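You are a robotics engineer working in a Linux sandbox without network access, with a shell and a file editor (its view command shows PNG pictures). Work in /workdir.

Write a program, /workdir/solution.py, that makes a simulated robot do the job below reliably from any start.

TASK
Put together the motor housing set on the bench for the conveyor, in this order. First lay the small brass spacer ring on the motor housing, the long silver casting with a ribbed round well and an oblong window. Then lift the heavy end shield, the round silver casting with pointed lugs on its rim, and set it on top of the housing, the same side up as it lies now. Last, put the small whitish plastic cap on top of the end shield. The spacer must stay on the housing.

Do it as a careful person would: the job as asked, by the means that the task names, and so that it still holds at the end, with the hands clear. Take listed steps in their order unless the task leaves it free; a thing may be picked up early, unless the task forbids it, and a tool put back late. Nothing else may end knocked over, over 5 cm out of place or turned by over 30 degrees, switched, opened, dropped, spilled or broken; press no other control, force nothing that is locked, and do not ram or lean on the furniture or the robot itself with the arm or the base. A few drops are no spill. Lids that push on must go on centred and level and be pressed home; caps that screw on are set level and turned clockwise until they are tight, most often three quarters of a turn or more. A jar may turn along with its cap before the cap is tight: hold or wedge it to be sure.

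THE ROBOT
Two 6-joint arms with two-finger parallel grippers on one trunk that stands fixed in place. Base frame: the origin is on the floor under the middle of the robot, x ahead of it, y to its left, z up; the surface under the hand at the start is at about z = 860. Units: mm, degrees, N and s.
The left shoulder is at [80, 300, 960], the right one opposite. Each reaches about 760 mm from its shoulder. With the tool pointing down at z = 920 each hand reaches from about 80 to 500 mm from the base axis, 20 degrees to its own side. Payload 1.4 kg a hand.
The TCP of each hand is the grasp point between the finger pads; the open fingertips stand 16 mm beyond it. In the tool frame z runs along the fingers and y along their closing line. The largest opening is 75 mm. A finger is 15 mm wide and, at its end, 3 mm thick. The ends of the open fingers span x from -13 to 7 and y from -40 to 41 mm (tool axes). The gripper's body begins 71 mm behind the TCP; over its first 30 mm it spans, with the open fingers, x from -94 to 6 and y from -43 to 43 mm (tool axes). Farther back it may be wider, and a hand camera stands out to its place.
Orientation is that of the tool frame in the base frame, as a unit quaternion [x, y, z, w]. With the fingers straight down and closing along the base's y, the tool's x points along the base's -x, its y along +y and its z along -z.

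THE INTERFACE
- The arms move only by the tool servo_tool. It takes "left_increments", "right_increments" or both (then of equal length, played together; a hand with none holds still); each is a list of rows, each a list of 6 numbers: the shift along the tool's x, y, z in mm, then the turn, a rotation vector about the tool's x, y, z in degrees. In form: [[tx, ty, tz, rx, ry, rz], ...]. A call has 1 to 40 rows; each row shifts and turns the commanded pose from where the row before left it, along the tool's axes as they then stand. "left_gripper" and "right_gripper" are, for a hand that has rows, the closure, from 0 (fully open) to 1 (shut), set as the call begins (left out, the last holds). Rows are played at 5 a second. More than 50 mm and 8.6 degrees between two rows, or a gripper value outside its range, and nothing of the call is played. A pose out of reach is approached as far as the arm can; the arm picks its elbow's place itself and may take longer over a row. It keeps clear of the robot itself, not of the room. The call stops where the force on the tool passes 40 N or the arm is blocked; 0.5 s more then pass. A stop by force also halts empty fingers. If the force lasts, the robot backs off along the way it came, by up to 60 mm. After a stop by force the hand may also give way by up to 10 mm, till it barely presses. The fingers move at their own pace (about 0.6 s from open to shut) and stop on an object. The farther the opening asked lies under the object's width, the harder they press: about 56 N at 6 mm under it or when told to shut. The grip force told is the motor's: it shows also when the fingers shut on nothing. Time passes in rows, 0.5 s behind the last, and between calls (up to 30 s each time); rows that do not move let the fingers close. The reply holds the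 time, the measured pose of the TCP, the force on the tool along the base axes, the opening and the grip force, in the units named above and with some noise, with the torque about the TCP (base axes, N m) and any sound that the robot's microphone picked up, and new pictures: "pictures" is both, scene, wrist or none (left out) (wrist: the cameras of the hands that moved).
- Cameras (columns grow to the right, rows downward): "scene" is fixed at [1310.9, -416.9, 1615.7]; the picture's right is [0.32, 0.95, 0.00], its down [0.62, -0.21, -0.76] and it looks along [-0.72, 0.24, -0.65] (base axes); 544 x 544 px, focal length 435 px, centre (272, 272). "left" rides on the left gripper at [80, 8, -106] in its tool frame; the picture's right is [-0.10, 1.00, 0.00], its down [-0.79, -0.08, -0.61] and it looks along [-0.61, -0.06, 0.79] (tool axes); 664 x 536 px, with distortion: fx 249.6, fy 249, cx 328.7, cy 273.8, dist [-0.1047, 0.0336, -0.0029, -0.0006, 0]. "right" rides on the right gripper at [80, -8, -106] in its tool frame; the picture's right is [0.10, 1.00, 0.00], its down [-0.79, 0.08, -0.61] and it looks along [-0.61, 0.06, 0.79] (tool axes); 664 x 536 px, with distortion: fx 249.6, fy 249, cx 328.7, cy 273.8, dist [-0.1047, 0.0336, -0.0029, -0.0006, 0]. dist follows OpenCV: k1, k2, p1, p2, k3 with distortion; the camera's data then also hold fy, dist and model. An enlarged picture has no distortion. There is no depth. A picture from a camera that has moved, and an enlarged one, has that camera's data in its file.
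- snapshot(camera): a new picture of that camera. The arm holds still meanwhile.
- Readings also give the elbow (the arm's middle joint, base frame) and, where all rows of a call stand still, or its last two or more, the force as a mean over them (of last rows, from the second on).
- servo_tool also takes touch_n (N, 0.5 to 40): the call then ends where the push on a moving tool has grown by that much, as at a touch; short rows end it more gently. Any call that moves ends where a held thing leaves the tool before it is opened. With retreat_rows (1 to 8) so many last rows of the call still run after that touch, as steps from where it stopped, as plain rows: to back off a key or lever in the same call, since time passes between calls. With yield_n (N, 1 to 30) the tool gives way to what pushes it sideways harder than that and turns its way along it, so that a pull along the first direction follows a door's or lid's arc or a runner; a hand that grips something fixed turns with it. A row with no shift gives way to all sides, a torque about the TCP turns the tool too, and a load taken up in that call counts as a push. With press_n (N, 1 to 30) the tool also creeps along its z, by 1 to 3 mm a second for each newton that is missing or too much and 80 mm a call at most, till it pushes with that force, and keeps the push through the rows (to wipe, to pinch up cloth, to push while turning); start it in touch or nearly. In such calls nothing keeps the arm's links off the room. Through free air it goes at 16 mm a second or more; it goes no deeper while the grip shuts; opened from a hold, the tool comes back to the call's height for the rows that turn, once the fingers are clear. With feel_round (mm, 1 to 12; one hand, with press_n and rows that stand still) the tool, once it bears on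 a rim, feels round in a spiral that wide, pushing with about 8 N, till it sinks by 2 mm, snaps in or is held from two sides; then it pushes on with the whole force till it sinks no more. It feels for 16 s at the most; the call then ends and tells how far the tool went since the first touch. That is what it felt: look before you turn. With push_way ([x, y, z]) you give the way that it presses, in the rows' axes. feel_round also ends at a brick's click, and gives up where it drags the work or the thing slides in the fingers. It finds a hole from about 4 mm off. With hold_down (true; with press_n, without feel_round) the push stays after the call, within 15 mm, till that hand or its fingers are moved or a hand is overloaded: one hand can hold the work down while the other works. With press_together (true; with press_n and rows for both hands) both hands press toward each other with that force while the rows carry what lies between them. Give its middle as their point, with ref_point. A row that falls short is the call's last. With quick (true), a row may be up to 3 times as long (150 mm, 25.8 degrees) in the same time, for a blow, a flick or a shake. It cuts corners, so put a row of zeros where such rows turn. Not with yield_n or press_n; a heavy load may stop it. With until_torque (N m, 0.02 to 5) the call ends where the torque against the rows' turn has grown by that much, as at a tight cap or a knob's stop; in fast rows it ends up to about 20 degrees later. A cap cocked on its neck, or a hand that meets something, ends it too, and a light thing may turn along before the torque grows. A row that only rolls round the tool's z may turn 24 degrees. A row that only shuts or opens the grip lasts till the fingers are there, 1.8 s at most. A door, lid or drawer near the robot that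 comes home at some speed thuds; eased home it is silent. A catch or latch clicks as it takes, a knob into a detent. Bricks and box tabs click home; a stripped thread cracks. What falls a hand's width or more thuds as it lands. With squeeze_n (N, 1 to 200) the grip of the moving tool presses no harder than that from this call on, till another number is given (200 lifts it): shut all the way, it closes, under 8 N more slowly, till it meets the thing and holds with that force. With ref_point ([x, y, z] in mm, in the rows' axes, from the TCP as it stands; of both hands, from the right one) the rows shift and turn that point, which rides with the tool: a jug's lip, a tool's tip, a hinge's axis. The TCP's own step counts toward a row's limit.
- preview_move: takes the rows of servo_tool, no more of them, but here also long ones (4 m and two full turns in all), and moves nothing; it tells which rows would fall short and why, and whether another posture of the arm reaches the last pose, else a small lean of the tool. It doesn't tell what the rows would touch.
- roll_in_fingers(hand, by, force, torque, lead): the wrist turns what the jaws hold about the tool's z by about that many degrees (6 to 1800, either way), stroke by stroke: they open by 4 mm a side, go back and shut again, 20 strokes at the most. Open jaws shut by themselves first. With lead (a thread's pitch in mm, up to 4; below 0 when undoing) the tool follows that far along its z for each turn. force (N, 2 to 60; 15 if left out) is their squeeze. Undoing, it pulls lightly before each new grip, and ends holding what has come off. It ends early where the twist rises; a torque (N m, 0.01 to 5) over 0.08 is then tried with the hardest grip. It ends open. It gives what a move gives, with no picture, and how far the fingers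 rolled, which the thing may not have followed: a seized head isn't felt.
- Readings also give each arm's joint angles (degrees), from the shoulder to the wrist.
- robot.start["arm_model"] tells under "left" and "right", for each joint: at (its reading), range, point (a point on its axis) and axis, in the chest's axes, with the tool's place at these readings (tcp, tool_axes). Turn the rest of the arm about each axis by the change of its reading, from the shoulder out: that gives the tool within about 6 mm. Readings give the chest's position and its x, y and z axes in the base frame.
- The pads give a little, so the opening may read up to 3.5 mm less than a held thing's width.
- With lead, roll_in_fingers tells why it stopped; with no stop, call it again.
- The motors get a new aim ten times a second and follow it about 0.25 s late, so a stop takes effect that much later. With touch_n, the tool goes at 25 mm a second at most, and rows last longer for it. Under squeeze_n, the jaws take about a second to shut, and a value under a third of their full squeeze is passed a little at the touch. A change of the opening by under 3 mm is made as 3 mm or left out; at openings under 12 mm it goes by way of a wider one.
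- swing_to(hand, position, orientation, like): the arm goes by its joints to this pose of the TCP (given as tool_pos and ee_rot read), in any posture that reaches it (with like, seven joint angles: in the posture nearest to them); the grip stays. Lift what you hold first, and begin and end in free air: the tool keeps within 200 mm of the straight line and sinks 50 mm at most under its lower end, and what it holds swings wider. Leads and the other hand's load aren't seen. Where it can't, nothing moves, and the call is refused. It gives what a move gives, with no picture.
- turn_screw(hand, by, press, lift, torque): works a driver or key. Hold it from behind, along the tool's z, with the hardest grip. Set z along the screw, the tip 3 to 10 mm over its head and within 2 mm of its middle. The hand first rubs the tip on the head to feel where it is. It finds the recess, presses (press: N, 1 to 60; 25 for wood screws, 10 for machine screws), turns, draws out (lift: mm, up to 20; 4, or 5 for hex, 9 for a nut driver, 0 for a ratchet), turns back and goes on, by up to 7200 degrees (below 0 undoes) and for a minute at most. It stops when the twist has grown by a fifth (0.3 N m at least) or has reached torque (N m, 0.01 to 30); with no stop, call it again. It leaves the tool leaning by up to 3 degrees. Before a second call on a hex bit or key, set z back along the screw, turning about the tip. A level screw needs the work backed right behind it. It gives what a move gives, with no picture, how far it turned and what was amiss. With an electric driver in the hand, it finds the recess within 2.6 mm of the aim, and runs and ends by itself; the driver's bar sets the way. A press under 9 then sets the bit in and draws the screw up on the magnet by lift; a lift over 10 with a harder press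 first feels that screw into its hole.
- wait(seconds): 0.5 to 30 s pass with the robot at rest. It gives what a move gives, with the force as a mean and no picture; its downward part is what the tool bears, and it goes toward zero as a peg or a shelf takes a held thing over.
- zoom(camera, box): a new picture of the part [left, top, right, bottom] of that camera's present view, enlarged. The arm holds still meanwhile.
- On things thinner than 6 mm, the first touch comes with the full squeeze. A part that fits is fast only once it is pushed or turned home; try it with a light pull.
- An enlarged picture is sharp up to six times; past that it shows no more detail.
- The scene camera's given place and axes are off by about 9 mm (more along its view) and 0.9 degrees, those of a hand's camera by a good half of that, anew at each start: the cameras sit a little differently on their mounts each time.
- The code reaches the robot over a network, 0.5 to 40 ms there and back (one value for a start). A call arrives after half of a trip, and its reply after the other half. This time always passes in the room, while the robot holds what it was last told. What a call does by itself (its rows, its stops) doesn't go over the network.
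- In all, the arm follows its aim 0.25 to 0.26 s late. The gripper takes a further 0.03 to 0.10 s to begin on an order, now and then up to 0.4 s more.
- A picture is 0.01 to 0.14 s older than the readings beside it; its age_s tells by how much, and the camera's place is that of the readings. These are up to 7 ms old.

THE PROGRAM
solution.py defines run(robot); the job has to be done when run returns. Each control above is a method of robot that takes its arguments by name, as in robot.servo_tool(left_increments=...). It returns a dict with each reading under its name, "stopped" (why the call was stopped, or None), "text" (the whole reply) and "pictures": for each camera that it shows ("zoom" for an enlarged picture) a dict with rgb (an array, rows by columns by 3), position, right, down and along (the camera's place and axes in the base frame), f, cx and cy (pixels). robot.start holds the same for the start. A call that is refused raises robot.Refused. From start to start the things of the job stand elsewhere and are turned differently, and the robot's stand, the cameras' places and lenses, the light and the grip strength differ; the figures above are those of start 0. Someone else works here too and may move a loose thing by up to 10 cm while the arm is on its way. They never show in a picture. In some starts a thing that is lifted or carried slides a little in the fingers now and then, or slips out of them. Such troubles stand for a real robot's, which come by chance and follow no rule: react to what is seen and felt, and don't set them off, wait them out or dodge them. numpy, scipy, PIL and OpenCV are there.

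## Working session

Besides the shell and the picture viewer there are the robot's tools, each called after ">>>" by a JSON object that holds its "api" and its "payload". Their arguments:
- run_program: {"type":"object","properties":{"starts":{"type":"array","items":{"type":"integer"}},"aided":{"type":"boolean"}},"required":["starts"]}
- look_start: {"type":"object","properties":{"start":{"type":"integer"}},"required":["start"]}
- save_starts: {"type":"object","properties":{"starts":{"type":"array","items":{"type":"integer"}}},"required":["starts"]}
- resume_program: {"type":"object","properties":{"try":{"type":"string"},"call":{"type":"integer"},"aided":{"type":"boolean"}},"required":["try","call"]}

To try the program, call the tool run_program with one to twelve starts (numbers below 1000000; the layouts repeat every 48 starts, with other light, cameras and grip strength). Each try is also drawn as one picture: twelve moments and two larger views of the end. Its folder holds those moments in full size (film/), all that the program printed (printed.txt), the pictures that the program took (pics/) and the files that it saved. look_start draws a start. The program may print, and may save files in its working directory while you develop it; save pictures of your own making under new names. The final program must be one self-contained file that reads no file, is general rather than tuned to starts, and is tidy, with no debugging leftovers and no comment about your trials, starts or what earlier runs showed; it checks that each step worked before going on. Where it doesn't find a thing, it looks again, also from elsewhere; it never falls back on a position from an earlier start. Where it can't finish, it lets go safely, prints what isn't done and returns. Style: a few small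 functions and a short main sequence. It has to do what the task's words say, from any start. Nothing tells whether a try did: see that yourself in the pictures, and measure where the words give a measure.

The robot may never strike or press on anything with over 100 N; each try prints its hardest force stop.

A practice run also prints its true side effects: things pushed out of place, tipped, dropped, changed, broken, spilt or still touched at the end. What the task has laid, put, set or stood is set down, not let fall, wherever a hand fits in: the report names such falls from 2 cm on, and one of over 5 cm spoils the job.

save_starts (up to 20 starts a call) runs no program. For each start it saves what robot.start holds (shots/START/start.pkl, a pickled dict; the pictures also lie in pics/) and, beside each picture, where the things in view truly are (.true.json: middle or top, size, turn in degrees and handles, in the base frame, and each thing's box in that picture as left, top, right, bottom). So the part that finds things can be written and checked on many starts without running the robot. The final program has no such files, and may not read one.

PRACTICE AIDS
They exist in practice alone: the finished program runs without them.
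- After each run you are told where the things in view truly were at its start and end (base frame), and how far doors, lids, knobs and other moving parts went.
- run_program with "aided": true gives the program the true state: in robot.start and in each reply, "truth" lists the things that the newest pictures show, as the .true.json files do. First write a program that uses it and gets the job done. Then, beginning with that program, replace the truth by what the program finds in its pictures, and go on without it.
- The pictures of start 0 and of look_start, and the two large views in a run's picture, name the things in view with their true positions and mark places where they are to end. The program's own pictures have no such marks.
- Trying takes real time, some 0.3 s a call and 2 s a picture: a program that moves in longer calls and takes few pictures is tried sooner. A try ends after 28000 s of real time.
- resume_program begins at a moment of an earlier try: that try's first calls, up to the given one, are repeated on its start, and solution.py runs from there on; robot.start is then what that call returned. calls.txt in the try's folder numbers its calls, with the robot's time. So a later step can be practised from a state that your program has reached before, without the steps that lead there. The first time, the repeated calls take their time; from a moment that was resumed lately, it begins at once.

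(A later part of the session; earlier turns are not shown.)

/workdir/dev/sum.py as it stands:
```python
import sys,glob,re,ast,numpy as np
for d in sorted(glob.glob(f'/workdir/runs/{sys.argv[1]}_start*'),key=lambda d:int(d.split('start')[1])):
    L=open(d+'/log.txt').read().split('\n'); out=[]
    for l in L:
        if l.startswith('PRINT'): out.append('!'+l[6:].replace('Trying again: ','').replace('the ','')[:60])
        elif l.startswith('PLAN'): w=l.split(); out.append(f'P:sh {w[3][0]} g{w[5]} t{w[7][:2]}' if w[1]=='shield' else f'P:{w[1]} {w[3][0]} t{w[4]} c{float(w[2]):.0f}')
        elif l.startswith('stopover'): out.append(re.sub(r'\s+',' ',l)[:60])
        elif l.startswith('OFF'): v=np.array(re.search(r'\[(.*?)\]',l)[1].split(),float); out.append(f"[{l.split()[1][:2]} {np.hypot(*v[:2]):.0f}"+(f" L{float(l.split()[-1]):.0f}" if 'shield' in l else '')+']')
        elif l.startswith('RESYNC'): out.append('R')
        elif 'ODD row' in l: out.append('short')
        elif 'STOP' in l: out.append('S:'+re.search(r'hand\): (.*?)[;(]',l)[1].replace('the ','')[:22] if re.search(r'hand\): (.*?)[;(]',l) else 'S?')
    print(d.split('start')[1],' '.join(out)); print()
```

```bash
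cd /workdir && python3 dev/sum.py 056 | head -120
```

```text
144 [sp 284] P:spacer l t44 c34 [sp 2] [sh 414 L0] P:sh r g56 t36 [sh 246 L19] P:sh r g238 t40 [sh 17 L0] P:sh r g112 t44 [sh 4 L0] [ca 320] P:cap l t52 c32 [ca 3] !Done.

145 [sp 250] P:spacer l t40 c22 [sp 11] [sh 414 L1] P:sh r g293 t32 [sh 253 L19] P:sh r g112 t52 S:force on tool passed i !end shield did not follow hand. [sh 59 L0] P:sh l g56 t40 [sh 10 L1] [ca 290] P:cap l t48 c19 !cap is not where it was. [ca 362] P:cap l t48 c23 [ca 1] !Done.

146 [sp 305] stopover 24.0 [450. 150. 860.] direct 143.18 P:spacer l t24 c10 S:held thing left tool !part did not stay in hand. [sp 305] P:spacer r t44 c34 [sp 3] [sh 406 L0] P:sh r g56 t36 [sh 257 L18] P:sh r g238 t36 [sh 10 L0] P:sh r g238 t40 [sh 4 L0] [ca 364] stopover 33.6 [510. 150. 860.] direct 139.16 P:cap l t36 c14 [ca 264] P:cap r t48 c21 [ca 3] !Done.

147 [sp 202] stopover 45.01 [450. 180. 860.] direct 121.1 P:spacer l t32 c19 [sp 285] P:spacer r t40 c33 [sp 2] [sh 370 L2] P:sh r g0 t28 [sh 264 L19] P:sh r g182 t40 [sh 6 L2] [ca 286] stopover 41.24 [450. 180. 860.] direct 91.93 P:cap l t48 c22 [ca 283] P:cap r t48 c21 [ca 5] !Done.

148 [sp 219] P:spacer r t36 c30 [sp 4] [sh 382 L1] P:sh r g0 t28 [sh 248 L19] P:sh r g182 t32 [sh 11 L0] P:sh r g182 t40 [sh 5 L0] [ca 357] P:cap l t56 c53 [ca 2] !Done.

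149 [sp 362] P:spacer r t36 c14 [sp 7] [sh 393 L0] P:sh r g0 t32 [sh 252 L20] P:sh r g182 t36 [sh 15 L0] P:sh r g56 t40 [sh 4 L1] [ca 315] P:cap l t56 c74 [ca 6] !Done.

150 [sp 215] P:spacer r t36 c29 [sp 7] [sh 369 L1] P:sh r g112 t40 [sh 237 L20] P:sh r g293 t44 [sh 8 L1] [ca 281] stopover 68.62 [480. 150. 860.] direct 141.25 P:cap l t52 c51 [ca 295] P:cap r t44 c18 [ca 3] !Done.

151 [sp 296] P:spacer r t40 c28 [sp 10] [sh 348 L1] P:sh r g182 t36 [sh 252 L19] P:sh r g0 t44 [sh 8 L1] [ca 333] stopover 30.4 [540. 120. 860.] direct 217.84 P:cap l t28 c11 [ca 281] P:cap r t48 c19 [ca 1] !Done.

152 [sp 277] P:spacer l t36 c19 [sp 4] [sh 409 L0] P:sh r g238 t32 [sh 246 L17] P:sh r g56 t40 [sh 25 L0] P:sh l g238 t44 [sh 7 L0] [ca 243] P:cap l t48 c19 !cap is not where it was. [ca 185] P:cap l t48 c47 !cap did not come up with hand. [ca 186] P:cap l t48 c53 [ca 3] !Done.

153 [sp 268] P:spacer r t32 c13 [sp 10] [sh 337 L0] P:sh r g182 t32 [sh 254 L19] P:sh r g0 t44 [sh 13 L0] P:sh r g238 t40 [sh 5 L0] [ca 217] stopover 36.48 [390. 60. 860.] direct 89.14 P:cap l t44 c19 [ca 279] P:cap r t44 c18 [ca 2] !Done.

154 [sp 309] P:spacer l t44 c33 !spacer is not where it was. [sp 343] P:spacer l t44 c36 S:held thing left tool !spacer did not come up with hand. [sp 344] P:spacer l t44 c37 [sp 9] [sh 383 L1] P:sh r g0 t36 [sh 252 L20] P:sh r g182 t52 [sh 13 L1] P:sh r g182 t52 [sh 10 L1] [ca 235] P:cap l t52 c32 [ca 3] !Done.

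155 [sp 290] P:spacer l t40 c24 S:held thing left tool !part did not stay in hand. [sp 262] P:spacer l t40 c27 !spacer did not come up with hand. [sp 260] P:spacer l t40 c31 [sp 5] [sh 497 L1] P:sh r g56 t52 [sh 250 L19] P:sh r g238 t52 [sh 46 L1] P:sh l g56 t44 [sh 6 L1] [ca 277] P:cap l t48 c19 [ca 5] !Done.
```

```bash
cd /workdir && sed -n 1,420p dev/main.py
```

```text
"""Assemble the motor housing set: spacer on the housing, end shield on the housing, cap on the shield.

The shield weighs more than one hand may carry and lies beyond the other hand's reach, so it is
lifted one side at a time: the front onto the housing's rim, then the back, and then it is centred.
Lengths are in mm, angles in degrees, forces in N; poses are 4 x 4 matrices in the base frame.
"""
import re
from collections import Counter
from itertools import product

import cv2
import numpy as np
from numpy.linalg import inv, norm
from scipy.linalg import null_space
from scipy.spatial import ConvexHull
from scipy.spatial.transform import Rotation

BENCH = 860.0   # height of the bench top
UP = np.array([0.0, 0.0, 1.0])


class Trouble(Exception):
    """A step did not go as planned."""


class Unseen(Trouble):
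    """A hand's camera did not find a part at its place."""


# ---------------------------------------------------------------- geometry

def rot(axis, degrees):
    return cv2.Rodrigues(np.radians(degrees) * np.eye(3)["xyz".index(axis)])[0]


def frame(R=np.eye(3), p=(0, 0, 0)):
    T = np.eye(4)
    T[:3, :3], T[:3, 3] = R, p
    return T


def spot(T):
    return T[..., :3, 3]


def moved(T, shift):
    return frame(T[:3, :3], spot(T) + shift)


def carried(T, points):
    """Points given in the pose's frame, in the base frame."""
    return points @ T[:3, :3].T + spot(T)


def heading(v):
    return np.degrees(np.arctan2(v[1], v[0]))


def unit(degrees):
    a = np.radians(degrees)
    return np.stack([np.cos(a), np.sin(a), 0 * a], -1)


def wrap(degrees):
    return (degrees + 180) % 360 - 180


def flat(v):
    return v * np.array([1, 1, 0])


def first(items):
    return items[0]


def lean(T):
    """The angle between the pose's z axis and the vertical."""
    return np.degrees(np.arccos(min(T[2, 2], 1)))


def twist(A, B):
    """The angle between two orientations."""
    return np.degrees(Rotation.from_matrix(B[:3, :3] @ A[:3, :3].T).magnitude())


def between(A, B, mm, degrees=6):
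    """Poses from A (left out) straight to B, in steps no longer than given."""
    turn, shift = Rotation.from_matrix(B[:3, :3] @ A[:3, :3].T).as_rotvec(), spot(B) - spot(A)
    n = int(max(norm(shift) / mm, np.degrees(norm(turn)) / degrees)) + 1
    return [frame(cv2.Rodrigues(turn * k / n)[0] @ A[:3, :3], spot(A) + shift * k / n) for k in range(1, n + 1)]


# ---------------------------------------------------------------- the parts

def circles(rings, n):
    """Edge points and their normals (towards the brighter side) for rings of x, y, z, radius, polarity."""
    out = unit((np.arange(n) + 0.5) * 360 / n)
    return np.hstack([[out * radius + [x, y, z], out * polarity] for x, y, z, radius, polarity in rings])


def lines(corners, facing):
    """Edge points and normals along a chain of corners, for a camera that looks along `facing`."""
    edges = []
    for a, b in zip(corners, corners[1:]):
        points, normal = np.linspace(a, b, 17)[1::2], np.cross(facing, np.subtract(b, a))
        edges.append([points, np.tile(normal / norm(normal), (len(points), 1))])
    return np.hstack(edges)


def holes(places, z):
    """Edge points and normals of bolt holes in their bosses."""
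    return circles([(x, y, z, radius, polarity) for x, y in places for radius, polarity in ((3.7, 1), (11, -1))], 8)


def rim(radius, knobs):
    """Outline points of a round casting with bosses."""
    bosses = [12 * unit(np.arange(0, 360, 30)) + [x, y, 0] for x, y in knobs]
    return np.vstack([radius * unit(np.arange(0, 360, 5)), *bosses])


class Part:
    """A part's looks and shape. Its frame lies in the middle of its hub's top, `height` over its foot.

    Rings are round edges (z, radius, polarity), the hub's two first; marks are edges that show a casting's turn.
    A small part is pinched with `squeeze`, the fingertips `hold` over its foot."""

    def __init__(self, name, height, rings, marks=None, outline=None, top=0, layer="grey", squeeze=None, hold=None):
        self.name, self.height, self.marks, self.outline = name, height, marks, outline
        self.small, self.layer, self.squeeze, self.hold = marks is None, layer, squeeze, hold
        self.edges = circles([(0, 0, *ring) for ring in rings], 32)
        self.hub = self.edges[:, :64]
        if outline is not None:
            self.faces = ConvexHull(np.vstack([outline + UP * top, outline - UP * height])).equations

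    def distance(self, pose, points):
        """How far the points stay outside the part's convex hull."""
        return (carried(inv(pose), points) @ self.faces[:, :3].T + self.faces[:, 3]).max(-1)


LUGS = [(41.7, 157.6), (122.6, 86.1), (133.7, -93.4), (-20.6, -148.9), (-133.3, -94.2), (-130, 74.6)]
BOSSES = [(-63.9, 119.6), (23.5, 133.5), (101.1, 91.1), (135.7, 9.9), (112.7, -75), (42, -128.7), (-46.6, -127.7),
          (-158.2, -103.8), (-148.6, 82.2), (-217.5, 76.8), (-222.9, -99.4)]
WINDOW = [(-115, 87, 17), (-213, 77, 17), (-221, -102, 17), (-90, -112, 17)]
SPACER = Part("spacer", 12, [(0, 11, 1), (0, 18.3, -1)], layer="brass", squeeze=30, hold=1)
CAP = Part("cap", 20, [(0, 17.4, 1), (0, 19, -1), (-17.5, 19.3, 1), (-18.2, 22.2, -1)], squeeze=12, hold=13)
SHIELD = Part("end shield", 48, [(-0.4, 19.7, 1), (-0.5, 30.3, -1), (-3, 112.4, 1), (-2, 118.3, -1)],
              holes(LUGS, 0.7), rim(142, LUGS))
HOUSING = Part("housing", 59,
               [(-6, 36.7, 1), (-6.3, 45.1, -1), (-0.5, 17.3, 1), (-0.8, 26.6, -1), (9.1, 107, 1), (6.3, 125.9, -1)],
               np.hstack([holes(BOSSES, 19.3), lines(WINDOW, -UP)]), rim(147, BOSSES), top=19)
RIM = BENCH + 78   # height of the housing's rim


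# ---------------------------------------------------------------- seeing

class View:
    """A picture with its camera's geometry."""

    def __init__(self, picture, correction):
        left, _, right = np.linalg.svd(np.array([picture["right"], picture["down"], picture["along"]], float))
        self.axes, self.place = left @ right, picture["position"] + correction
        self.focal = np.array([picture["f"], picture.get("fy", picture["f"])])
        self.centre, self.dist = np.array([picture["cx"], picture["cy"]]) - 0.5, picture.get("dist")
        self.size = np.array(picture["rgb"].shape[1::-1])
        self.raw = picture, correction  #DBG
        rgb = cv2.GaussianBlur(picture["rgb"].astype(np.float32), (0, 0), 0.8)
        bright = rgb[rgb.min(2) >= np.quantile(rgb.min(2), 0.8)]
        red, green, blue = cv2.split(rgb / np.median((bright + 1) / (bright.mean(1, keepdims=True) + 1), axis=0))
        self.layers = {"grey": np.log((red + green + blue) / 3 + 10),
                       "brass": np.log(np.maximum(red + green - blue, 0) + 10),
                       "yellow": (red - blue) / (red + blue + 20)}

    def project(self, points):
        x, y, z = np.moveaxis(((points - self.place) @ self.axes.T).astype(np.float32), -1, 0)
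        z = np.maximum(z, np.hypot(x, y) / 2.5 + 1)
        x, y = x / z, y / z
        if self.dist is not None:
            k1, k2, p1, p2, k3 = self.dist
            r2 = x * x + y * y
            k = 1 + r2 * (k1 + r2 * (k2 + r2 * k3))
            x, y = x * k + 2 * p1 * x * y + p2 * (r2 + 2 * x * x), y * k + p1 * (r2 + 2 * y * y) + 2 * p2 * x * y
        return (np.stack([x, y], -1) * self.focal + self.centre).astype(np.float32)

    def sample(self, points, layer):
        return cv2.remap(self.layers[layer], self.project(points), None, cv2.INTER_LINEAR, borderValue=np.nan)

    def box(self, centre, radius):
        """The part of the picture that shows so much around a point."""
        pixels = self.project(centre + radius * np.vstack([unit(np.arange(0, 360, 30)), UP / 2, -UP / 2]))
        half = self.size / 2 * np.clip((np.ptp(pixels, axis=0) / self.size).max(), 1 / 6, 1)
        middle = np.clip((pixels.min(0) + pixels.max(0)) / 2, half, self.size - half)
        return [int(v) for v in (*(middle - half), *(middle + half))]

    def at_height(self, pose, z):
        """The pose slid along the line of sight to a known height."""
        sight = spot(pose) - self.place
        return moved(pose, sight * (z - pose[2, 3]) / sight[2])


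def agreement(view, model, poses, width, layer="grey"):
    """How well the picture's edges follow the model's at each of the poses: 1 at best."""
    scores = []
    for batch in np.array_split(poses, len(poses) // 2000 + 1):
        turns, shifts = batch[:, :3, :3].swapaxes(1, 2), spot(batch)[:, None]
        dark, bright = (view.sample((model[0] + side * width * model[1]) @ turns + shifts, layer) for side in (-1, 1))
        votes = np.tanh(4 * (bright - dark))
        scores.append(np.nansum(votes, 1) / np.maximum(np.isfinite(votes).sum(1), 0.7 * votes.shape[1]))
    return np.concatenate(scores)


def varied(pose, changes):
    """The pose after each of the changes: a shift and a rotation vector."""
    poses = np.tile(pose, (len(changes), 1, 1))
    poses[:, :3, :3] = Rotation.from_rotvec(changes[:, 3:], degrees=True).as_matrix() @ pose[:3, :3]
    poses[:, :3, 3] += changes[:, :3]
    return poses


def refine(view, model, pose, spread, widths, layer="grey"):
    """Cross-entropy fit; spread is the doubt in place, in distance, in tilt and in turn. Gives score and pose."""
    place, distance, tilt, turn = spread
    sight = (spot(pose) - view.place) / norm(spot(pose) - view.place)
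    mean, doubt = np.zeros(6), np.diag(np.square([place, place, place, tilt, tilt, turn], dtype=float))
    doubt[:3, :3] += np.outer(sight, sight) * distance ** 2
    random = np.random.default_rng(0)
    for width in np.geomspace(*widths, 14):
        tries = random.multivariate_normal(mean, doubt, 400)
        best = tries[np.argsort(-agreement(view, model, varied(pose, tries), width, layer))[:50]]
        mean, doubt = best.mean(0), 0.3 * doubt + np.cov(best.T)
    fitted = varied(pose, mean[None])
    return agreement(view, model, fitted, widths[1], layer)[0], fitted[0]


def peaks(view, model, poses, width, count, layer="grey"):
    """The best few of the poses that differ clearly from each other."""
    scores, ends = agreement(view, model, poses, width, layer), spot(poses) + 50 * poses[:, :3, 0]
    for _ in range(count):
        best = scores.argmax()
        scores[norm(ends - ends[best], axis=1) < 8] = -1
        yield poses[best]


def locate(view, part, guess, radius):
    """The part's pose within the radius of the guess, or None. A close guess is off mainly across the line of sight."""
    sight = spot(guess) - view.place
    step, pixel = 1.5 if part.small else 3, norm(sight) / view.focal[0]
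    plane = null_space([sight]) if radius < 50 else guess[:3, :2]
    grid = np.mgrid[-radius:radius:step, -radius:radius:step].reshape(2, -1).T @ plane.T
    grid = varied(guess, np.pad(grid, ((0, 0), (0, 3))))
    starts = [*peaks(view, part.hub, grid, 0.7 * step, 5, part.layer), *peaks(view, part.edges, grid, 0.7 * step, 2)]
    spread, widths = (step, norm(sight) / 20, 3, 0), (step, max(pixel, 0.6 if part.small else 1))
    fits = [refine(view, part.edges, start, spread, widths, part.layer) for start in starts]
    fits = [fit for fit in fits if part is not SPACER or is_brass(view, fit[1])]
    score, pose = max(fits, key=first, default=(0, guess))
    if not part.small:
        turns = varied(pose, np.outer(np.arange(360), np.r_[0, 0, 0, pose[:3, 2]]))
        model = np.hstack([part.edges, part.marks])
        starts = [*peaks(view, part.marks, turns, 2.5, 3), *peaks(view, part.marks, turns[np.r_[-10:10]], 2.5, 1)]
        score, pose = max((refine(view, model, start, (1.5, 5, 1, 1), (2.5, widths[1])) for start in starts),
                          key=lambda fit: fit[0] + 0.08 * (twist(guess, fit[1]) < 20))
    hub = agreement(view, part.hub, pose[None], widths[1], part.layer)[0]
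    dbg_locate(view, part, guess, pose, score, hub, fits, radius)  #DBG
    enough = 0.31 if radius < 20 else 0.37 if hub > 0.5 or part is SPACER else 0.45
    return pose if score > enough else None


def is_brass(view, pose):
    """Whether a ring at this pose has the colour of brass."""
    body = circles([(0, 0, z, radius, 0) for z in (0, -4, -8) for radius in (13, 17)], 24)[:1]
    return np.nan_to_num(view.sample(carried(pose, body), "yellow")).mean() > 0.115


def is_bare(view, point):
    """Whether the picture shows no edge around this point of the bench."""
    patch = view.sample(point + np.moveaxis(np.mgrid[-48:49:4, -48:49:4, 0:1][..., 0], 0, -1), "grey")
    return bool(np.abs(np.gradient(patch)).max() < 0.11)


def front_edge(views, inland):
    """The x of the bench's front edge by the more cautious reading; unseen, it may lie as far in as `inland`."""
    model, readings = lines([(0, y, 0) for y in range(-240, 241, 60)], -UP), []
    for view in views:
        poses = np.array([frame(rot("z", turn), [x, view.place[1], BENCH])
                          for x, turn in product(range(220, 450, 3), range(-7, 8))])
        scores = agreement(view, model, poses, 3)
        readings += [poses[scores.argmax(), 0, 3]] if scores.max() > 0.4 else []
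    return max(readings, default=inland)


# ---------------------------------------------------------------- the arms

SHOULDER = {"left": np.array([60.0, 300, 960]), "right": np.array([60.0, -300, 960])}
OUTSET, UPPER, FORE, BEND, WRIST, PALM = 20, 264, 252.3, 13.76, 73.8, np.array([44, 0, 166.6])   # the links
LOW, HIGH = np.array([-148, -88, 14, -88, -88, -118]), np.array([148, 118, 175, 88, 88, 118])   # the joints' ends
GIVE = np.array([0.716, 0.716, 0.716, 5.73, 5.73, 5.73])   # joint deflection per N m
STICK = np.array([0.2, 0.62, 0.4, 0.35, 0.3, 0.25])        # joint lag from friction, and its growth per N of load
STICK_PER_N = np.array([0.005, 0.028, 0.01, 0.005, 0.005, 0])
DOWN = np.diag([-1.0, 1.0, -1.0])                          # the tool's axes with the fingers straight down
TIP = np.array([7.0, 0, 16])                               # lowest corner of the fingers, in the tool frame
FINGER = np.array([(6, 7.95, -15), (6, 5.4, -1), (6, 2.85, 13.2), (6, 0.15, 14), (-4.8, 0.15, 14), (-27, 0.5, -6)])
FINGERTIPS, BODY = (np.vstack([points, np.multiply(points, [1, -1, 1])]) for points in (
    [(7, 35, 16), (6, 39, -15), (-27, 33, -6)],
    [(6, 55, -71), (-94, 45, -71), (6, 50, -110), (89, 18, -100), (50, 12, -125), (-10, 35, -166), (-10, 35, -240)]))


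def forward(side, q):
    """The tool pose at these joint angles."""
    azimuth, shoulder, elbow, pitch, yaw, roll = q
    links = np.radians([shoulder, shoulder + elbow - BEND, shoulder + elbow + pitch])
    wrist = np.array([np.sin(links), 0 * links, np.cos(links)]) @ [UPPER, FORE, WRIST] + [OUTSET, 0, 0]
    R = rot("y", shoulder + elbow + pitch - 180) @ rot("x", yaw) @ DOWN @ rot("z", roll)
    return frame(rot("z", azimuth), SHOULDER[side]) @ frame(R, wrist + R @ PALM)


def joints(side, T):
    """The joint angles for a tool pose, with the elbow up."""
    p = spot(T) - T[:3, :3] @ PALM - SHOULDER[side]
    R = rot("z", -heading(p)) @ T[:3, :3]
    yaw, slope = np.degrees(np.arcsin(np.clip(R[1, 2], -1, 1))), np.arctan2(R[0, 2], R[2, 2]) % (2 * np.pi)
    x, z = np.hypot(p[0], p[1]) - OUTSET - WRIST * np.sin(slope), p[2] - WRIST * np.cos(slope)
    bend = np.arccos(np.clip((x * x + z * z - UPPER ** 2 - FORE ** 2) / (2 * UPPER * FORE), -1, 0.99))
    shoulder = np.degrees(np.arctan2(x, z) - np.arctan2(FORE * np.sin(bend), UPPER + FORE * np.cos(bend)))
    elbow, slope = np.degrees(bend) + BEND, np.degrees(slope)
    rest = (rot("y", slope - 180) @ rot("x", yaw) @ DOWN).T @ R
    return np.array([heading(p), shoulder, elbow, slope - shoulder - elbow, yaw, heading(rest[:, 0])])


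def strain(side, poses):
    """A cost that grows as the poses come near the joints' ends; infinite where they are out of reach."""
    angles = np.array([joints(side, T) for T in poses])
    spare = min((angles - LOW - [5, 5, 15, 8, 8, 8]).min(), (HIGH - 8 - angles).min())
    return np.inf if spare < 0 else max(0, 25 - spare)


def shortfall(side, T):
    """By how much the stretched arm falls short of the pose."""
    return norm(spot(forward(side, joints(side, T))) - spot(T))


def levers(side, q):
    """Torque in each joint per N on the fingertips."""
    def pad(angles):
        return carried(forward(side, angles), np.array([14, 0, 8]))
    return np.array([pad(q + 0.01 * joint) - pad(q) for joint in np.eye(6)]) / np.radians(0.01) / 1000


def tool_at(tip, azimuth, tilt):
    """The tool pose with the fingers' lowest corner at a point, leaning forward by the tilt."""
    R = rot("z", azimuth) @ rot("y", -tilt) @ DOWN
    return frame(R, tip - R @ TIP)


def backed(T, height):
    """The tool pose so much higher on its slanting way in."""
    return moved(T, height * (UP + 0.7 * np.cross(UP, T[:3, 1])))


class Hand:
    """One arm. Its soft joints are led by their sag, their friction and the expected load."""

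    def __init__(self, robot, side):
        self.robot, self.side = robot, side
        self.read(robot.start)
        self.command = self.pose
        self.sag, self.way, self.force, self.mount = np.zeros(6), np.zeros(6), np.zeros(3), None

    def read(self, reply):
        self.reply = reply  #DBG
        self.pose = frame(Rotation.from_quat(reply[self.side + "_ee_rot"]).as_matrix(), reply[self.side + "_tool_pos"])
        self.width = reply[self.side + "_grip_width"]

    def bearing(self, point):
        return heading(point - SHOULDER[self.side])

    def play(self, commands, **options):
        """Send the poses as rows; False if the arm was stopped or fell short."""
        poses = [self.command]
        for command in commands:
            poses += between(poses[-1], command, 48, 8.4)
        steps = inv(poses[:-1]) @ poses[1:]
        rows = np.hstack([spot(steps), Rotation.from_matrix(steps[:, :3, :3]).as_rotvec(degrees=True)]).tolist()
        for i in range(0, len(rows), 40):
            reply = self.robot.servo_tool(**{self.side + "_increments": rows[i:i + 40]}, **options)
            self.read(reply)
            short = re.search(r"out of reach.*?row (\d+)", reply["text"])
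            if reply["stopped"]:
                self.command, self.force = self.pose, np.zeros(3)
            else:
                self.command = poses[i + int(short[1]) if short else min(i + 40, len(rows))]
            if reply["stopped"] or short:
                return False
        return True

    def follow(self, path, pushes=None, learn=0.0):
        """Go through the poses with a push for each, or else giving up any push; False if stopped."""
        q, commands = joints(self.side, self.pose), []
        for T, push in zip(path, np.linspace(self.force, 0, len(path) + 1)[1:] if pushes is None else pushes):
            last, q, self.force = q, joints(self.side, T), push
            self.way = np.clip(self.way + (q - last) / 0.15, -1, 1)
            lead = self.sag + self.way * (STICK + STICK_PER_N * norm(push)) + GIVE * (levers(self.side, q) @ push)
            commands.append(forward(self.side, np.clip(q + lead, LOW + 1, HIGH - 1)))
        done = self.play(commands)
        if done:
            self.sag = np.clip(self.sag + learn * (q - joints(self.side, self.pose)), -3, 3)
        dbg_move(self, path[-1])  #DBG
        return done

    def go(self, goal, mm=20, learn=0.0):
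        return self.follow(between(self.pose, goal, mm), learn=learn)

    def hover(self, goal):
        """Go straight to a pose in free air and trim what is left."""
        sag, done = self.sag, self.go(goal, learn=0.6)
        for _ in range(3):
            if done and norm(spot(self.pose) - spot(goal)) > 2:
                done = self.go(goal, learn=0.5)
        if not done or norm(spot(self.pose) - spot(goal)) > 8:
            self.sag = sag
            raise Trouble("the arm did not get to its place")
```

```bash
cd /workdir && sed -n 420,760p dev/main.py
```

```text
    def fly(self, goal):
        """Go to a far pose by the joints, drawn in and raised while the arm swings round."""
        start, end = joints(self.side, self.pose), joints(self.side, goal)
        stations = [start, end]
        if abs(end[0] - start[0]) > 25:
            stations[1:1] = [[q[0], -5, 95, 55, 0, 0] for q in (start, end)]
        path = [forward(self.side, q) for a, b in zip(stations, stations[1:])
                for q in np.linspace(a, b, int(np.abs(np.subtract(b, a)).max() / 5) + 2)[1:]]
        if self.follow(path, learn=0.6) and np.abs(self.sag).max() > 2.5:
            self.command, self.sag = forward(self.side, joints(self.side, self.pose) + self.way * STICK), np.zeros(6)
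            log('RESYNC')  #DBG

    def grip(self, width, squeeze=200):
        for _ in range(3):
            done = self.play([self.command] * 8, squeeze_n=squeeze, **{self.side + "_gripper": 1 - width / 75})
            dbg_move(self, self.pose, 'grip')  #DBG
            if done:
                break

    def holds(self):
        return 25 < self.width < 66

    def relax(self):
        """Give up the push and sink with any load until something else bears it."""
        for _ in range(5):
            before = self.pose
            self.follow([before] * 8)
            if self.pose[2, 3] > before[2, 3] - 4:
                break

    def picture(self, box=None):
        self.read(self.robot.wait(seconds=0.5))
        shot = self.robot.zoom(camera=self.side, box=box) if box else self.robot.snapshot(camera=self.side)
        mount = np.zeros(3) if self.mount is None else self.mount
        return View(shot["pictures"]["zoom" if box else self.side], self.pose[:3, :3] @ mount)

    def calibrate(self):
        """Find how far the camera sits from its given place, by the open fingers' outline."""
        finger, facing = FINGER + [0, self.width / 2, 0], np.array([-0.55, 0, 0.83])
        fingers = np.hstack([lines(finger * [1, side, 1], side * facing) for side in (1, -1)])
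        score, seen = refine(self.picture([210, 170, 450, 364]), fingers, self.pose, (7, 0, 0, 0), (2.5, 0.4))
        if score > 0.55:
            self.mount = spot(inv(seen) @ self.pose)
        log('mount', self.side, self.mount, score)  #DBG

    def see(self, part, guess, radius):
        """Look for the part with this hand's camera."""
        if self.mount is None and self.width > 70:
            self.calibrate()
        view = self.picture()
        if part.small:
            view = self.picture(view.box(spot(guess), radius + 40))
        return locate(view, part, guess, radius)

    def overlook(self, point):
        """Take a high pose from which the camera looks down on the point."""
        azimuth, reach = self.bearing(point), norm(flat(point - SHOULDER[self.side]))
        tip = flat(SHOULDER[self.side]) + unit(azimuth) * np.clip(reach - 180, 230, 420) + UP * 1090
        self.fly(tool_at(tip, azimuth, 28))


# ---------------------------------------------------------------- the bench

def places_to_look(part, guesses):
    """Poses and radii to search: the guesses, then tiles that cover all of the bench within reach."""
    radius, first_tile = (130, [400, 270]) if part.small else (200, [570, 60 if part is HOUSING else -380])
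    tiles = first_tile + (2 * radius - 10) * np.array(sorted(product((0, 1), range(-3, 4)), key=norm))
    tiles = [frame(p=[x, y, BENCH + part.height]) for x, y in tiles if x < 800 and abs(y) < 750]
    return [(guess, 45) for guess in guesses] + [(tile, radius) for tile in tiles]


class Cell:
    """The robot's hands and cameras, and where the parts were last seen."""

    def __init__(self, robot):
        self.robot, self.hands = robot, [Hand(robot, "left"), Hand(robot, "right")]
        self.correction, self.known = np.zeros(3), {}
        self.tried = Counter()   # ways in that have not led to the goal so far
        self.doubted = []        # the scene camera's finds that a hand's camera did not bear out
        pictures = robot.start["pictures"]
        self.scene, *views = (View(pictures[camera], self.correction) for camera in ("scene", "left", "right"))
        self.edge = front_edge(views, self.hands[0].pose[0, 3])

    def park(self):
        """Draw both arms back to where they hide least of the bench from the scene camera."""
        bench = [[450, -450, 900], [700, 0, 900], [450, 0, 900], [450, 450, 900]]
        sights, bulk = np.linspace(self.scene.place, bench, 40).reshape(-1, 1, 3), np.outer([0, -1, -1.6], PALM)
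        for hand, outward in zip(self.hands, (1, -1)):
            rests = [tool_at(SHOULDER[hand.side] + 240 * unit(outward * azimuth) + UP * height, outward * azimuth, 40)
                     for azimuth, height in product((0, 40, 80, 120), (190, 120))]
            rest = max(rests, key=lambda T: min(170, norm(sights - carried(T, bulk), axis=2).min()))
            if norm(spot(hand.pose) - spot(rest)) > 25:
                if hand.pose[2, 3] < 1040:
                    hand.go(backed(hand.pose, min(120, 1060 - hand.pose[2, 3])))
                hand.fly(rest)

    def let_go(self):
        """Lower whatever a hand bears until it rests, open the fingers and back off."""
        for hand in self.hands:
            if hand.width < 70:
                hand.relax()
                hand.grip(75)
                hand.go(backed(hand.pose, 45), 8)

    def see(self, part, guess, radius):
        """Look for the part with the scene camera."""
        box = self.scene.box(spot(guess) - self.correction, radius + (40 if part.small else 190))
        self.view = View(self.robot.zoom(camera="scene", box=box)["pictures"]["zoom"], self.correction)
        return locate(self.view, part, guess, radius)

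    def spy(self, part, guesses=()):
        """Look for the part with the scene camera: at the guesses, then all over. Tells whether it was seen."""
        self.park()
        for guess, radius in places_to_look(part, guesses):
            pose = self.see(part, guess, radius)
            if self.stands(part, pose):
                pose = self.view.at_height(pose, self.rest_height(part, pose))
                if all(norm(spot(pose) - spot(other)) > 25 for other in self.doubted):
                    self.known[part] = pose
                    return True
        return False

    def find(self, part, guesses=()):
        """Look for the part with the scene camera, then from the hands. Gives its pose."""
        if self.spy(part, guesses):
            return self.known[part]
        for guess, radius in places_to_look(part, guesses):
            hand = self.nearest(spot(guess))
            hand.overlook(spot(guess))
            pose = hand.see(part, guess, radius)
            self.park()
            if self.stands(part, pose):
                self.known[part] = moved(pose, UP * (self.rest_height(part, pose) - pose[2, 3]))
                return self.known[part]
        raise Trouble(f"the {part.name} was not found")

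    def stands(self, part, pose):
        """Whether the part was seen, and at a height at which it can rest."""
        return pose is not None and abs(pose[2, 3] - self.rest_height(part, pose)) < 50

    def rest_height(self, part, pose):
        """The height that the part's frame must have, by what it stands on."""
        if part is SHIELD and lean(pose) > 9:
            return BENCH + HEEL * np.sin(np.radians(lean(pose))) + SHIELD.height * pose[2, 2]
        if part is SHIELD:
            return (RIM if pose[2, 3] > RIM + 10 else BENCH) + SHIELD.height
        base = None if part is HOUSING else self.base_under(spot(pose))
        return (BENCH if base is None else self.known[base][2, 3]) + part.height

    def base_under(self, point):
        return next((base for base in (SHIELD, HOUSING) if norm(flat(point - spot(self.known[base]))) < 140), None)

    def nearest(self, point):
        return min(self.hands, key=lambda hand: norm(point - SHOULDER[hand.side]))

    def survey(self):
        """Find the castings, and tie the scene camera to the arms by a hand's look at the housing."""
        housing = self.find(HOUSING)
        hand = self.nearest(spot(housing))
        hand.overlook(spot(housing))
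        near = hand.see(HOUSING, housing, 100)
        self.park()
        far = self.see(HOUSING, housing, 100)
        if near is not None and far is not None:
            self.known[HOUSING] = frame(far[:3, :3], flat(spot(near)) + UP * housing[2, 3])
            self.correction = spot(self.known[HOUSING]) - spot(far)
        log('correction', self.correction)  #DBG
        self.find(SHIELD)
        self.spy(CAP)


def crowding(known, poses, touched=None):
    """A cost that grows as the hand comes near the bench or a casting; the fingers may enter the touched one."""
    body, fingers = (np.vstack([carried(T, points) for T in poses]) for points in (BODY, FINGERTIPS))
    room = body[:, 2].min() - BENCH
    for base in (HOUSING, SHIELD):
        points = body if base is touched else np.vstack([body, fingers])
        room = min(room, base.distance(known[base], points).min())
    return max(0, 25 - room) + 8 * max(0, 3 - room)


def close_in(hand, part, pose, goal_for):
    """Bring the hand just over a goal that depends on the part's pose, looking on the way. Gives the goal."""
    goal, seen = goal_for(pose), pose
    for height, radius in ((85, 48), (40, 15)):
        hand.hover(backed(goal, height))
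        seen = hand.see(part, seen, radius)
        if seen is None or twist(seen, pose) > 20:
            raise Unseen(f"the {part.name} is not where it was")
        play = Rotation.from_matrix(pose[:3, :3] @ seen[:3, :3].T).as_rotvec(degrees=True)   # of the wrist, unread
        old = goal  #DBG
        goal = goal_for(seen)
        goal = moved(goal, np.cross(np.radians(play.clip(-6, 6)), spot(goal) - spot(hand.pose)))
        log('CLOSE', part.name, height, 'play', play, 'shift', spot(goal) - spot(old), 'corr', spot(goal) - spot(goal_for(seen)))  #DBG
    hand.hover(backed(goal, 28))
    return goal


# ---------------------------------------------------------------- the small parts

def holding(part, foot, azimuth, tilt, up=UP):
    """The tool pose that holds the part while it stands on the point; slanting fingers reach past its middle.

    `up` is the vertical as the hand's camera sees it, which tells how far the wrist droops."""
    droop = np.clip(-np.degrees(up @ unit(azimuth)), 0, 5)
    return tool_at(foot + UP * part.hold + unit(azimuth) * np.clip(tilt / 4 - 10, 0, 4), azimuth, tilt + droop)


def ways_in(cell, hand, part, foot):
    """For each tilt, the cost and azimuth of the best way in to the part standing on the point.

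    The point may turn out to be nearer or farther, so the end of the arm's reach is costly rather than forbidden."""
    touched, bearing = cell.base_under(foot), round(hand.bearing(foot), -1)
    margin = (25 + 15 * cell.tried[hand, touched]) * unit(bearing)

    def way(tilt, azimuth):
        poses = [backed(holding(part, foot, azimuth, tilt), height) for height in (0, 30, 60, 95)]
        cost = strain(hand.side, [moved(T, -15 * unit(bearing)) for T in poses])
        if cost < np.inf:
            cost += 2 * shortfall(hand.side, moved(poses[0], margin)) + crowding(cell.known, poses, touched)
        return cost + abs(azimuth - bearing) / 6 + tilt / 5 + 5 * cell.tried[hand, part, azimuth], azimuth
    return {tilt: min(way(tilt, bearing + turn) for turn in (0, -10, 10, -20, 20, -40, 40, -60, 60))
            for tilt in range(24, 61, 4)}


def plan_carry(cell, part, start, end):
    """Cost, hand, tilt and the two azimuths of the best way to bring the part from one point to another."""
    plans = []
    for hand in cell.hands:
        picks, places = (ways_in(cell, hand, part, foot) for foot in (start, end))
        plans += [(picks[tilt][0] + places[tilt][0], hand, tilt, picks[tilt][1], places[tilt][1]) for tilt in picks]
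    return min(plans, key=first)


def stopover(cell, part, start, end):
    """Cost and place of the best bare spot on the bench at which one hand can pass the part to the other."""
    grid = np.array(list(product(range(300, 701, 30), range(-240, 301, 30), [BENCH])))
    room = HOUSING.distance(cell.known[HOUSING], grid)
    grid = grid[(grid[:, 0] > cell.edge + 65) & (room > 45) & (room < 160)]
    grid = grid[np.max([norm(flat(grid - shoulder), axis=1) for shoulder in SHOULDER.values()], axis=0) < 690]
    if not len(grid):
        return np.inf, None
    hand = cell.nearest(start)
    hand.overlook(grid.mean(0))
    view = hand.picture()
    cell.park()
    return min(((plan_carry(cell, part, start, place)[0] + plan_carry(cell, part, place, end)[0], place)
                for place in grid if is_bare(view, place)), key=first, default=(np.inf, None))


def carry(cell, hand, goal):
    """Bring what the hand holds to a pose in free air, by a low way clear of the castings and of the bench's edge."""
    def cost(via):
        path = between(start, via, 30) + between(via, goal, 30)
        x, _, z = spot(np.array(path)).T
        overhang = np.maximum(inland - x, 0).sum() / 10 + 3 * max(min(start[0, 3], inland) - x.min(), 0)
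        return strain(hand.side, [via]) + len(path) + z.mean() / 5 + overhang + 3 * crowding(cell.known, path[1:])

    start, inland = hand.pose, cell.edge + 100
    line = [start, *between(start, goal, norm(spot(goal) - spot(start)) / 3.5, 180)[:2]]
    heights = np.maximum([start[2, 3] + 20, RIM + 20, RIM + 55, RIM + 100], min(start[2, 3], goal[2, 3]) + 20)
    via = min((moved(T, [x, y, z - T[2, 3]]) for T in line
               for x, y, z in product((-100, -50, 0, 50), (-50, 0, 50), heights)), key=cost)
    log('VIA', spot(start), spot(via), spot(goal), cost(via))  #DBG
    if not (hand.go(via, learn=0.3) and hand.go(goal, learn=0.6) and hand.holds()):
        raise Trouble("the part did not stay in the hand")


def pick(cell, hand, part, azimuth, tilt):
    """Take the part up. Gives the planned grasp and how much lower the fingers closed."""
    def grasp_for(pose):
        return holding(part, spot(pose) - UP * part.height, azimuth, tilt, pose[:3, 2])
    hand.fly(backed(grasp_for(cell.known[part]), 150))
    try:
        grasp = close_in(hand, part, cell.known[part], grasp_for)
    except Unseen:
        cell.doubted.append(cell.known[part])
        raise
    hand.grip(62)
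    hand.go(moved(grasp, -6 * UP), 6)
    if part is CAP:
        hand.grip(41)   # the fingertips get over its flange before the arm can sink
    hand.grip(0, part.squeeze)
    sunk = grasp[2, 3] - hand.pose[2, 3]
    hand.go(moved(grasp, 25 * UP), 8)
    if not hand.holds():
        raise Trouble(f"the {part.name} did not come up with the hand")
    return grasp, sunk


def release(hand, goal, depth):
    """Lower the part onto its support, aiming so much deeper, open the fingers and back off."""
    hand.go(backed(goal, 6), 6)
    hand.go(moved(goal, -UP * depth), 3)
    hand.grip(62)
    hand.go(backed(hand.pose, 45), 8)
    hand.grip(75)


def set_down(hand, part, goal, depth):
    """Release the part and look at it; if it has tipped in the fingers, pinch it again and draw it onto its foot."""
    release(hand, goal, depth)
    if hand.see(part, frame(p=carried(goal, TIP) + UP * (part.height - part.hold)), 18) is None:
        log('STAND UP')  #DBG
        hand.grip(62)
        hand.go(goal, 6)
        hand.grip(0, part.squeeze)
        if 25 < hand.width < 48:
            hand.go(moved(goal, 22 * np.cross(UP, goal[:3, 1]) - 6 * UP), 3)
            hand.go(moved(goal, 18 * UP), 6)
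        release(hand, goal, depth)


def bring(cell, part, base, aim):
    """Take the part to the base's hub, aiming off by so much, or else as far as a spot from which the other hand can.

    Gives where the part should then be."""
    start, end = spot(cell.known[part]) - UP * part.height, spot(cell.known[base])
    plan = plan_carry(cell, part, start, end)
    if plan[0] > 80:
        cost, place = stopover(cell, part, start, end)
        log('stopover', cost, place, 'direct', plan[0])  #DBG
        if cost + 25 < plan[0]:
            base, end, plan = None, place, plan_carry(cell, part, start, place)
    cost, hand, tilt, pick_azimuth, azimuth = plan
    log('PLAN', part.name, cost, hand.side, tilt, pick_azimuth - hand.bearing(start), azimuth - hand.bearing(end), start, end)  #DBG
    if cost > 230:
        raise Trouble(f"the {part.name} cannot be brought to its place")
    cell.tried.update((hand, part, way) for way in {pick_azimuth, azimuth})
    grasp, sunk = pick(cell, hand, part, pick_azimuth, tilt)
    try:
        if base is None:
            goal = holding(part, end + UP * (carried(grasp, TIP)[2] - part.hold - start[2]), azimuth, tilt)
            carry(cell, hand, backed(goal, 30))
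        else:
            carry(cell, hand, backed(holding(part, end, azimuth, tilt), 85))
            goal = close_in(hand, base, cell.known[base],
                            lambda pose: holding(part, spot(pose) + aim, azimuth, tilt, pose[:3, 2]))
    except Trouble:
        if hand.holds():
```

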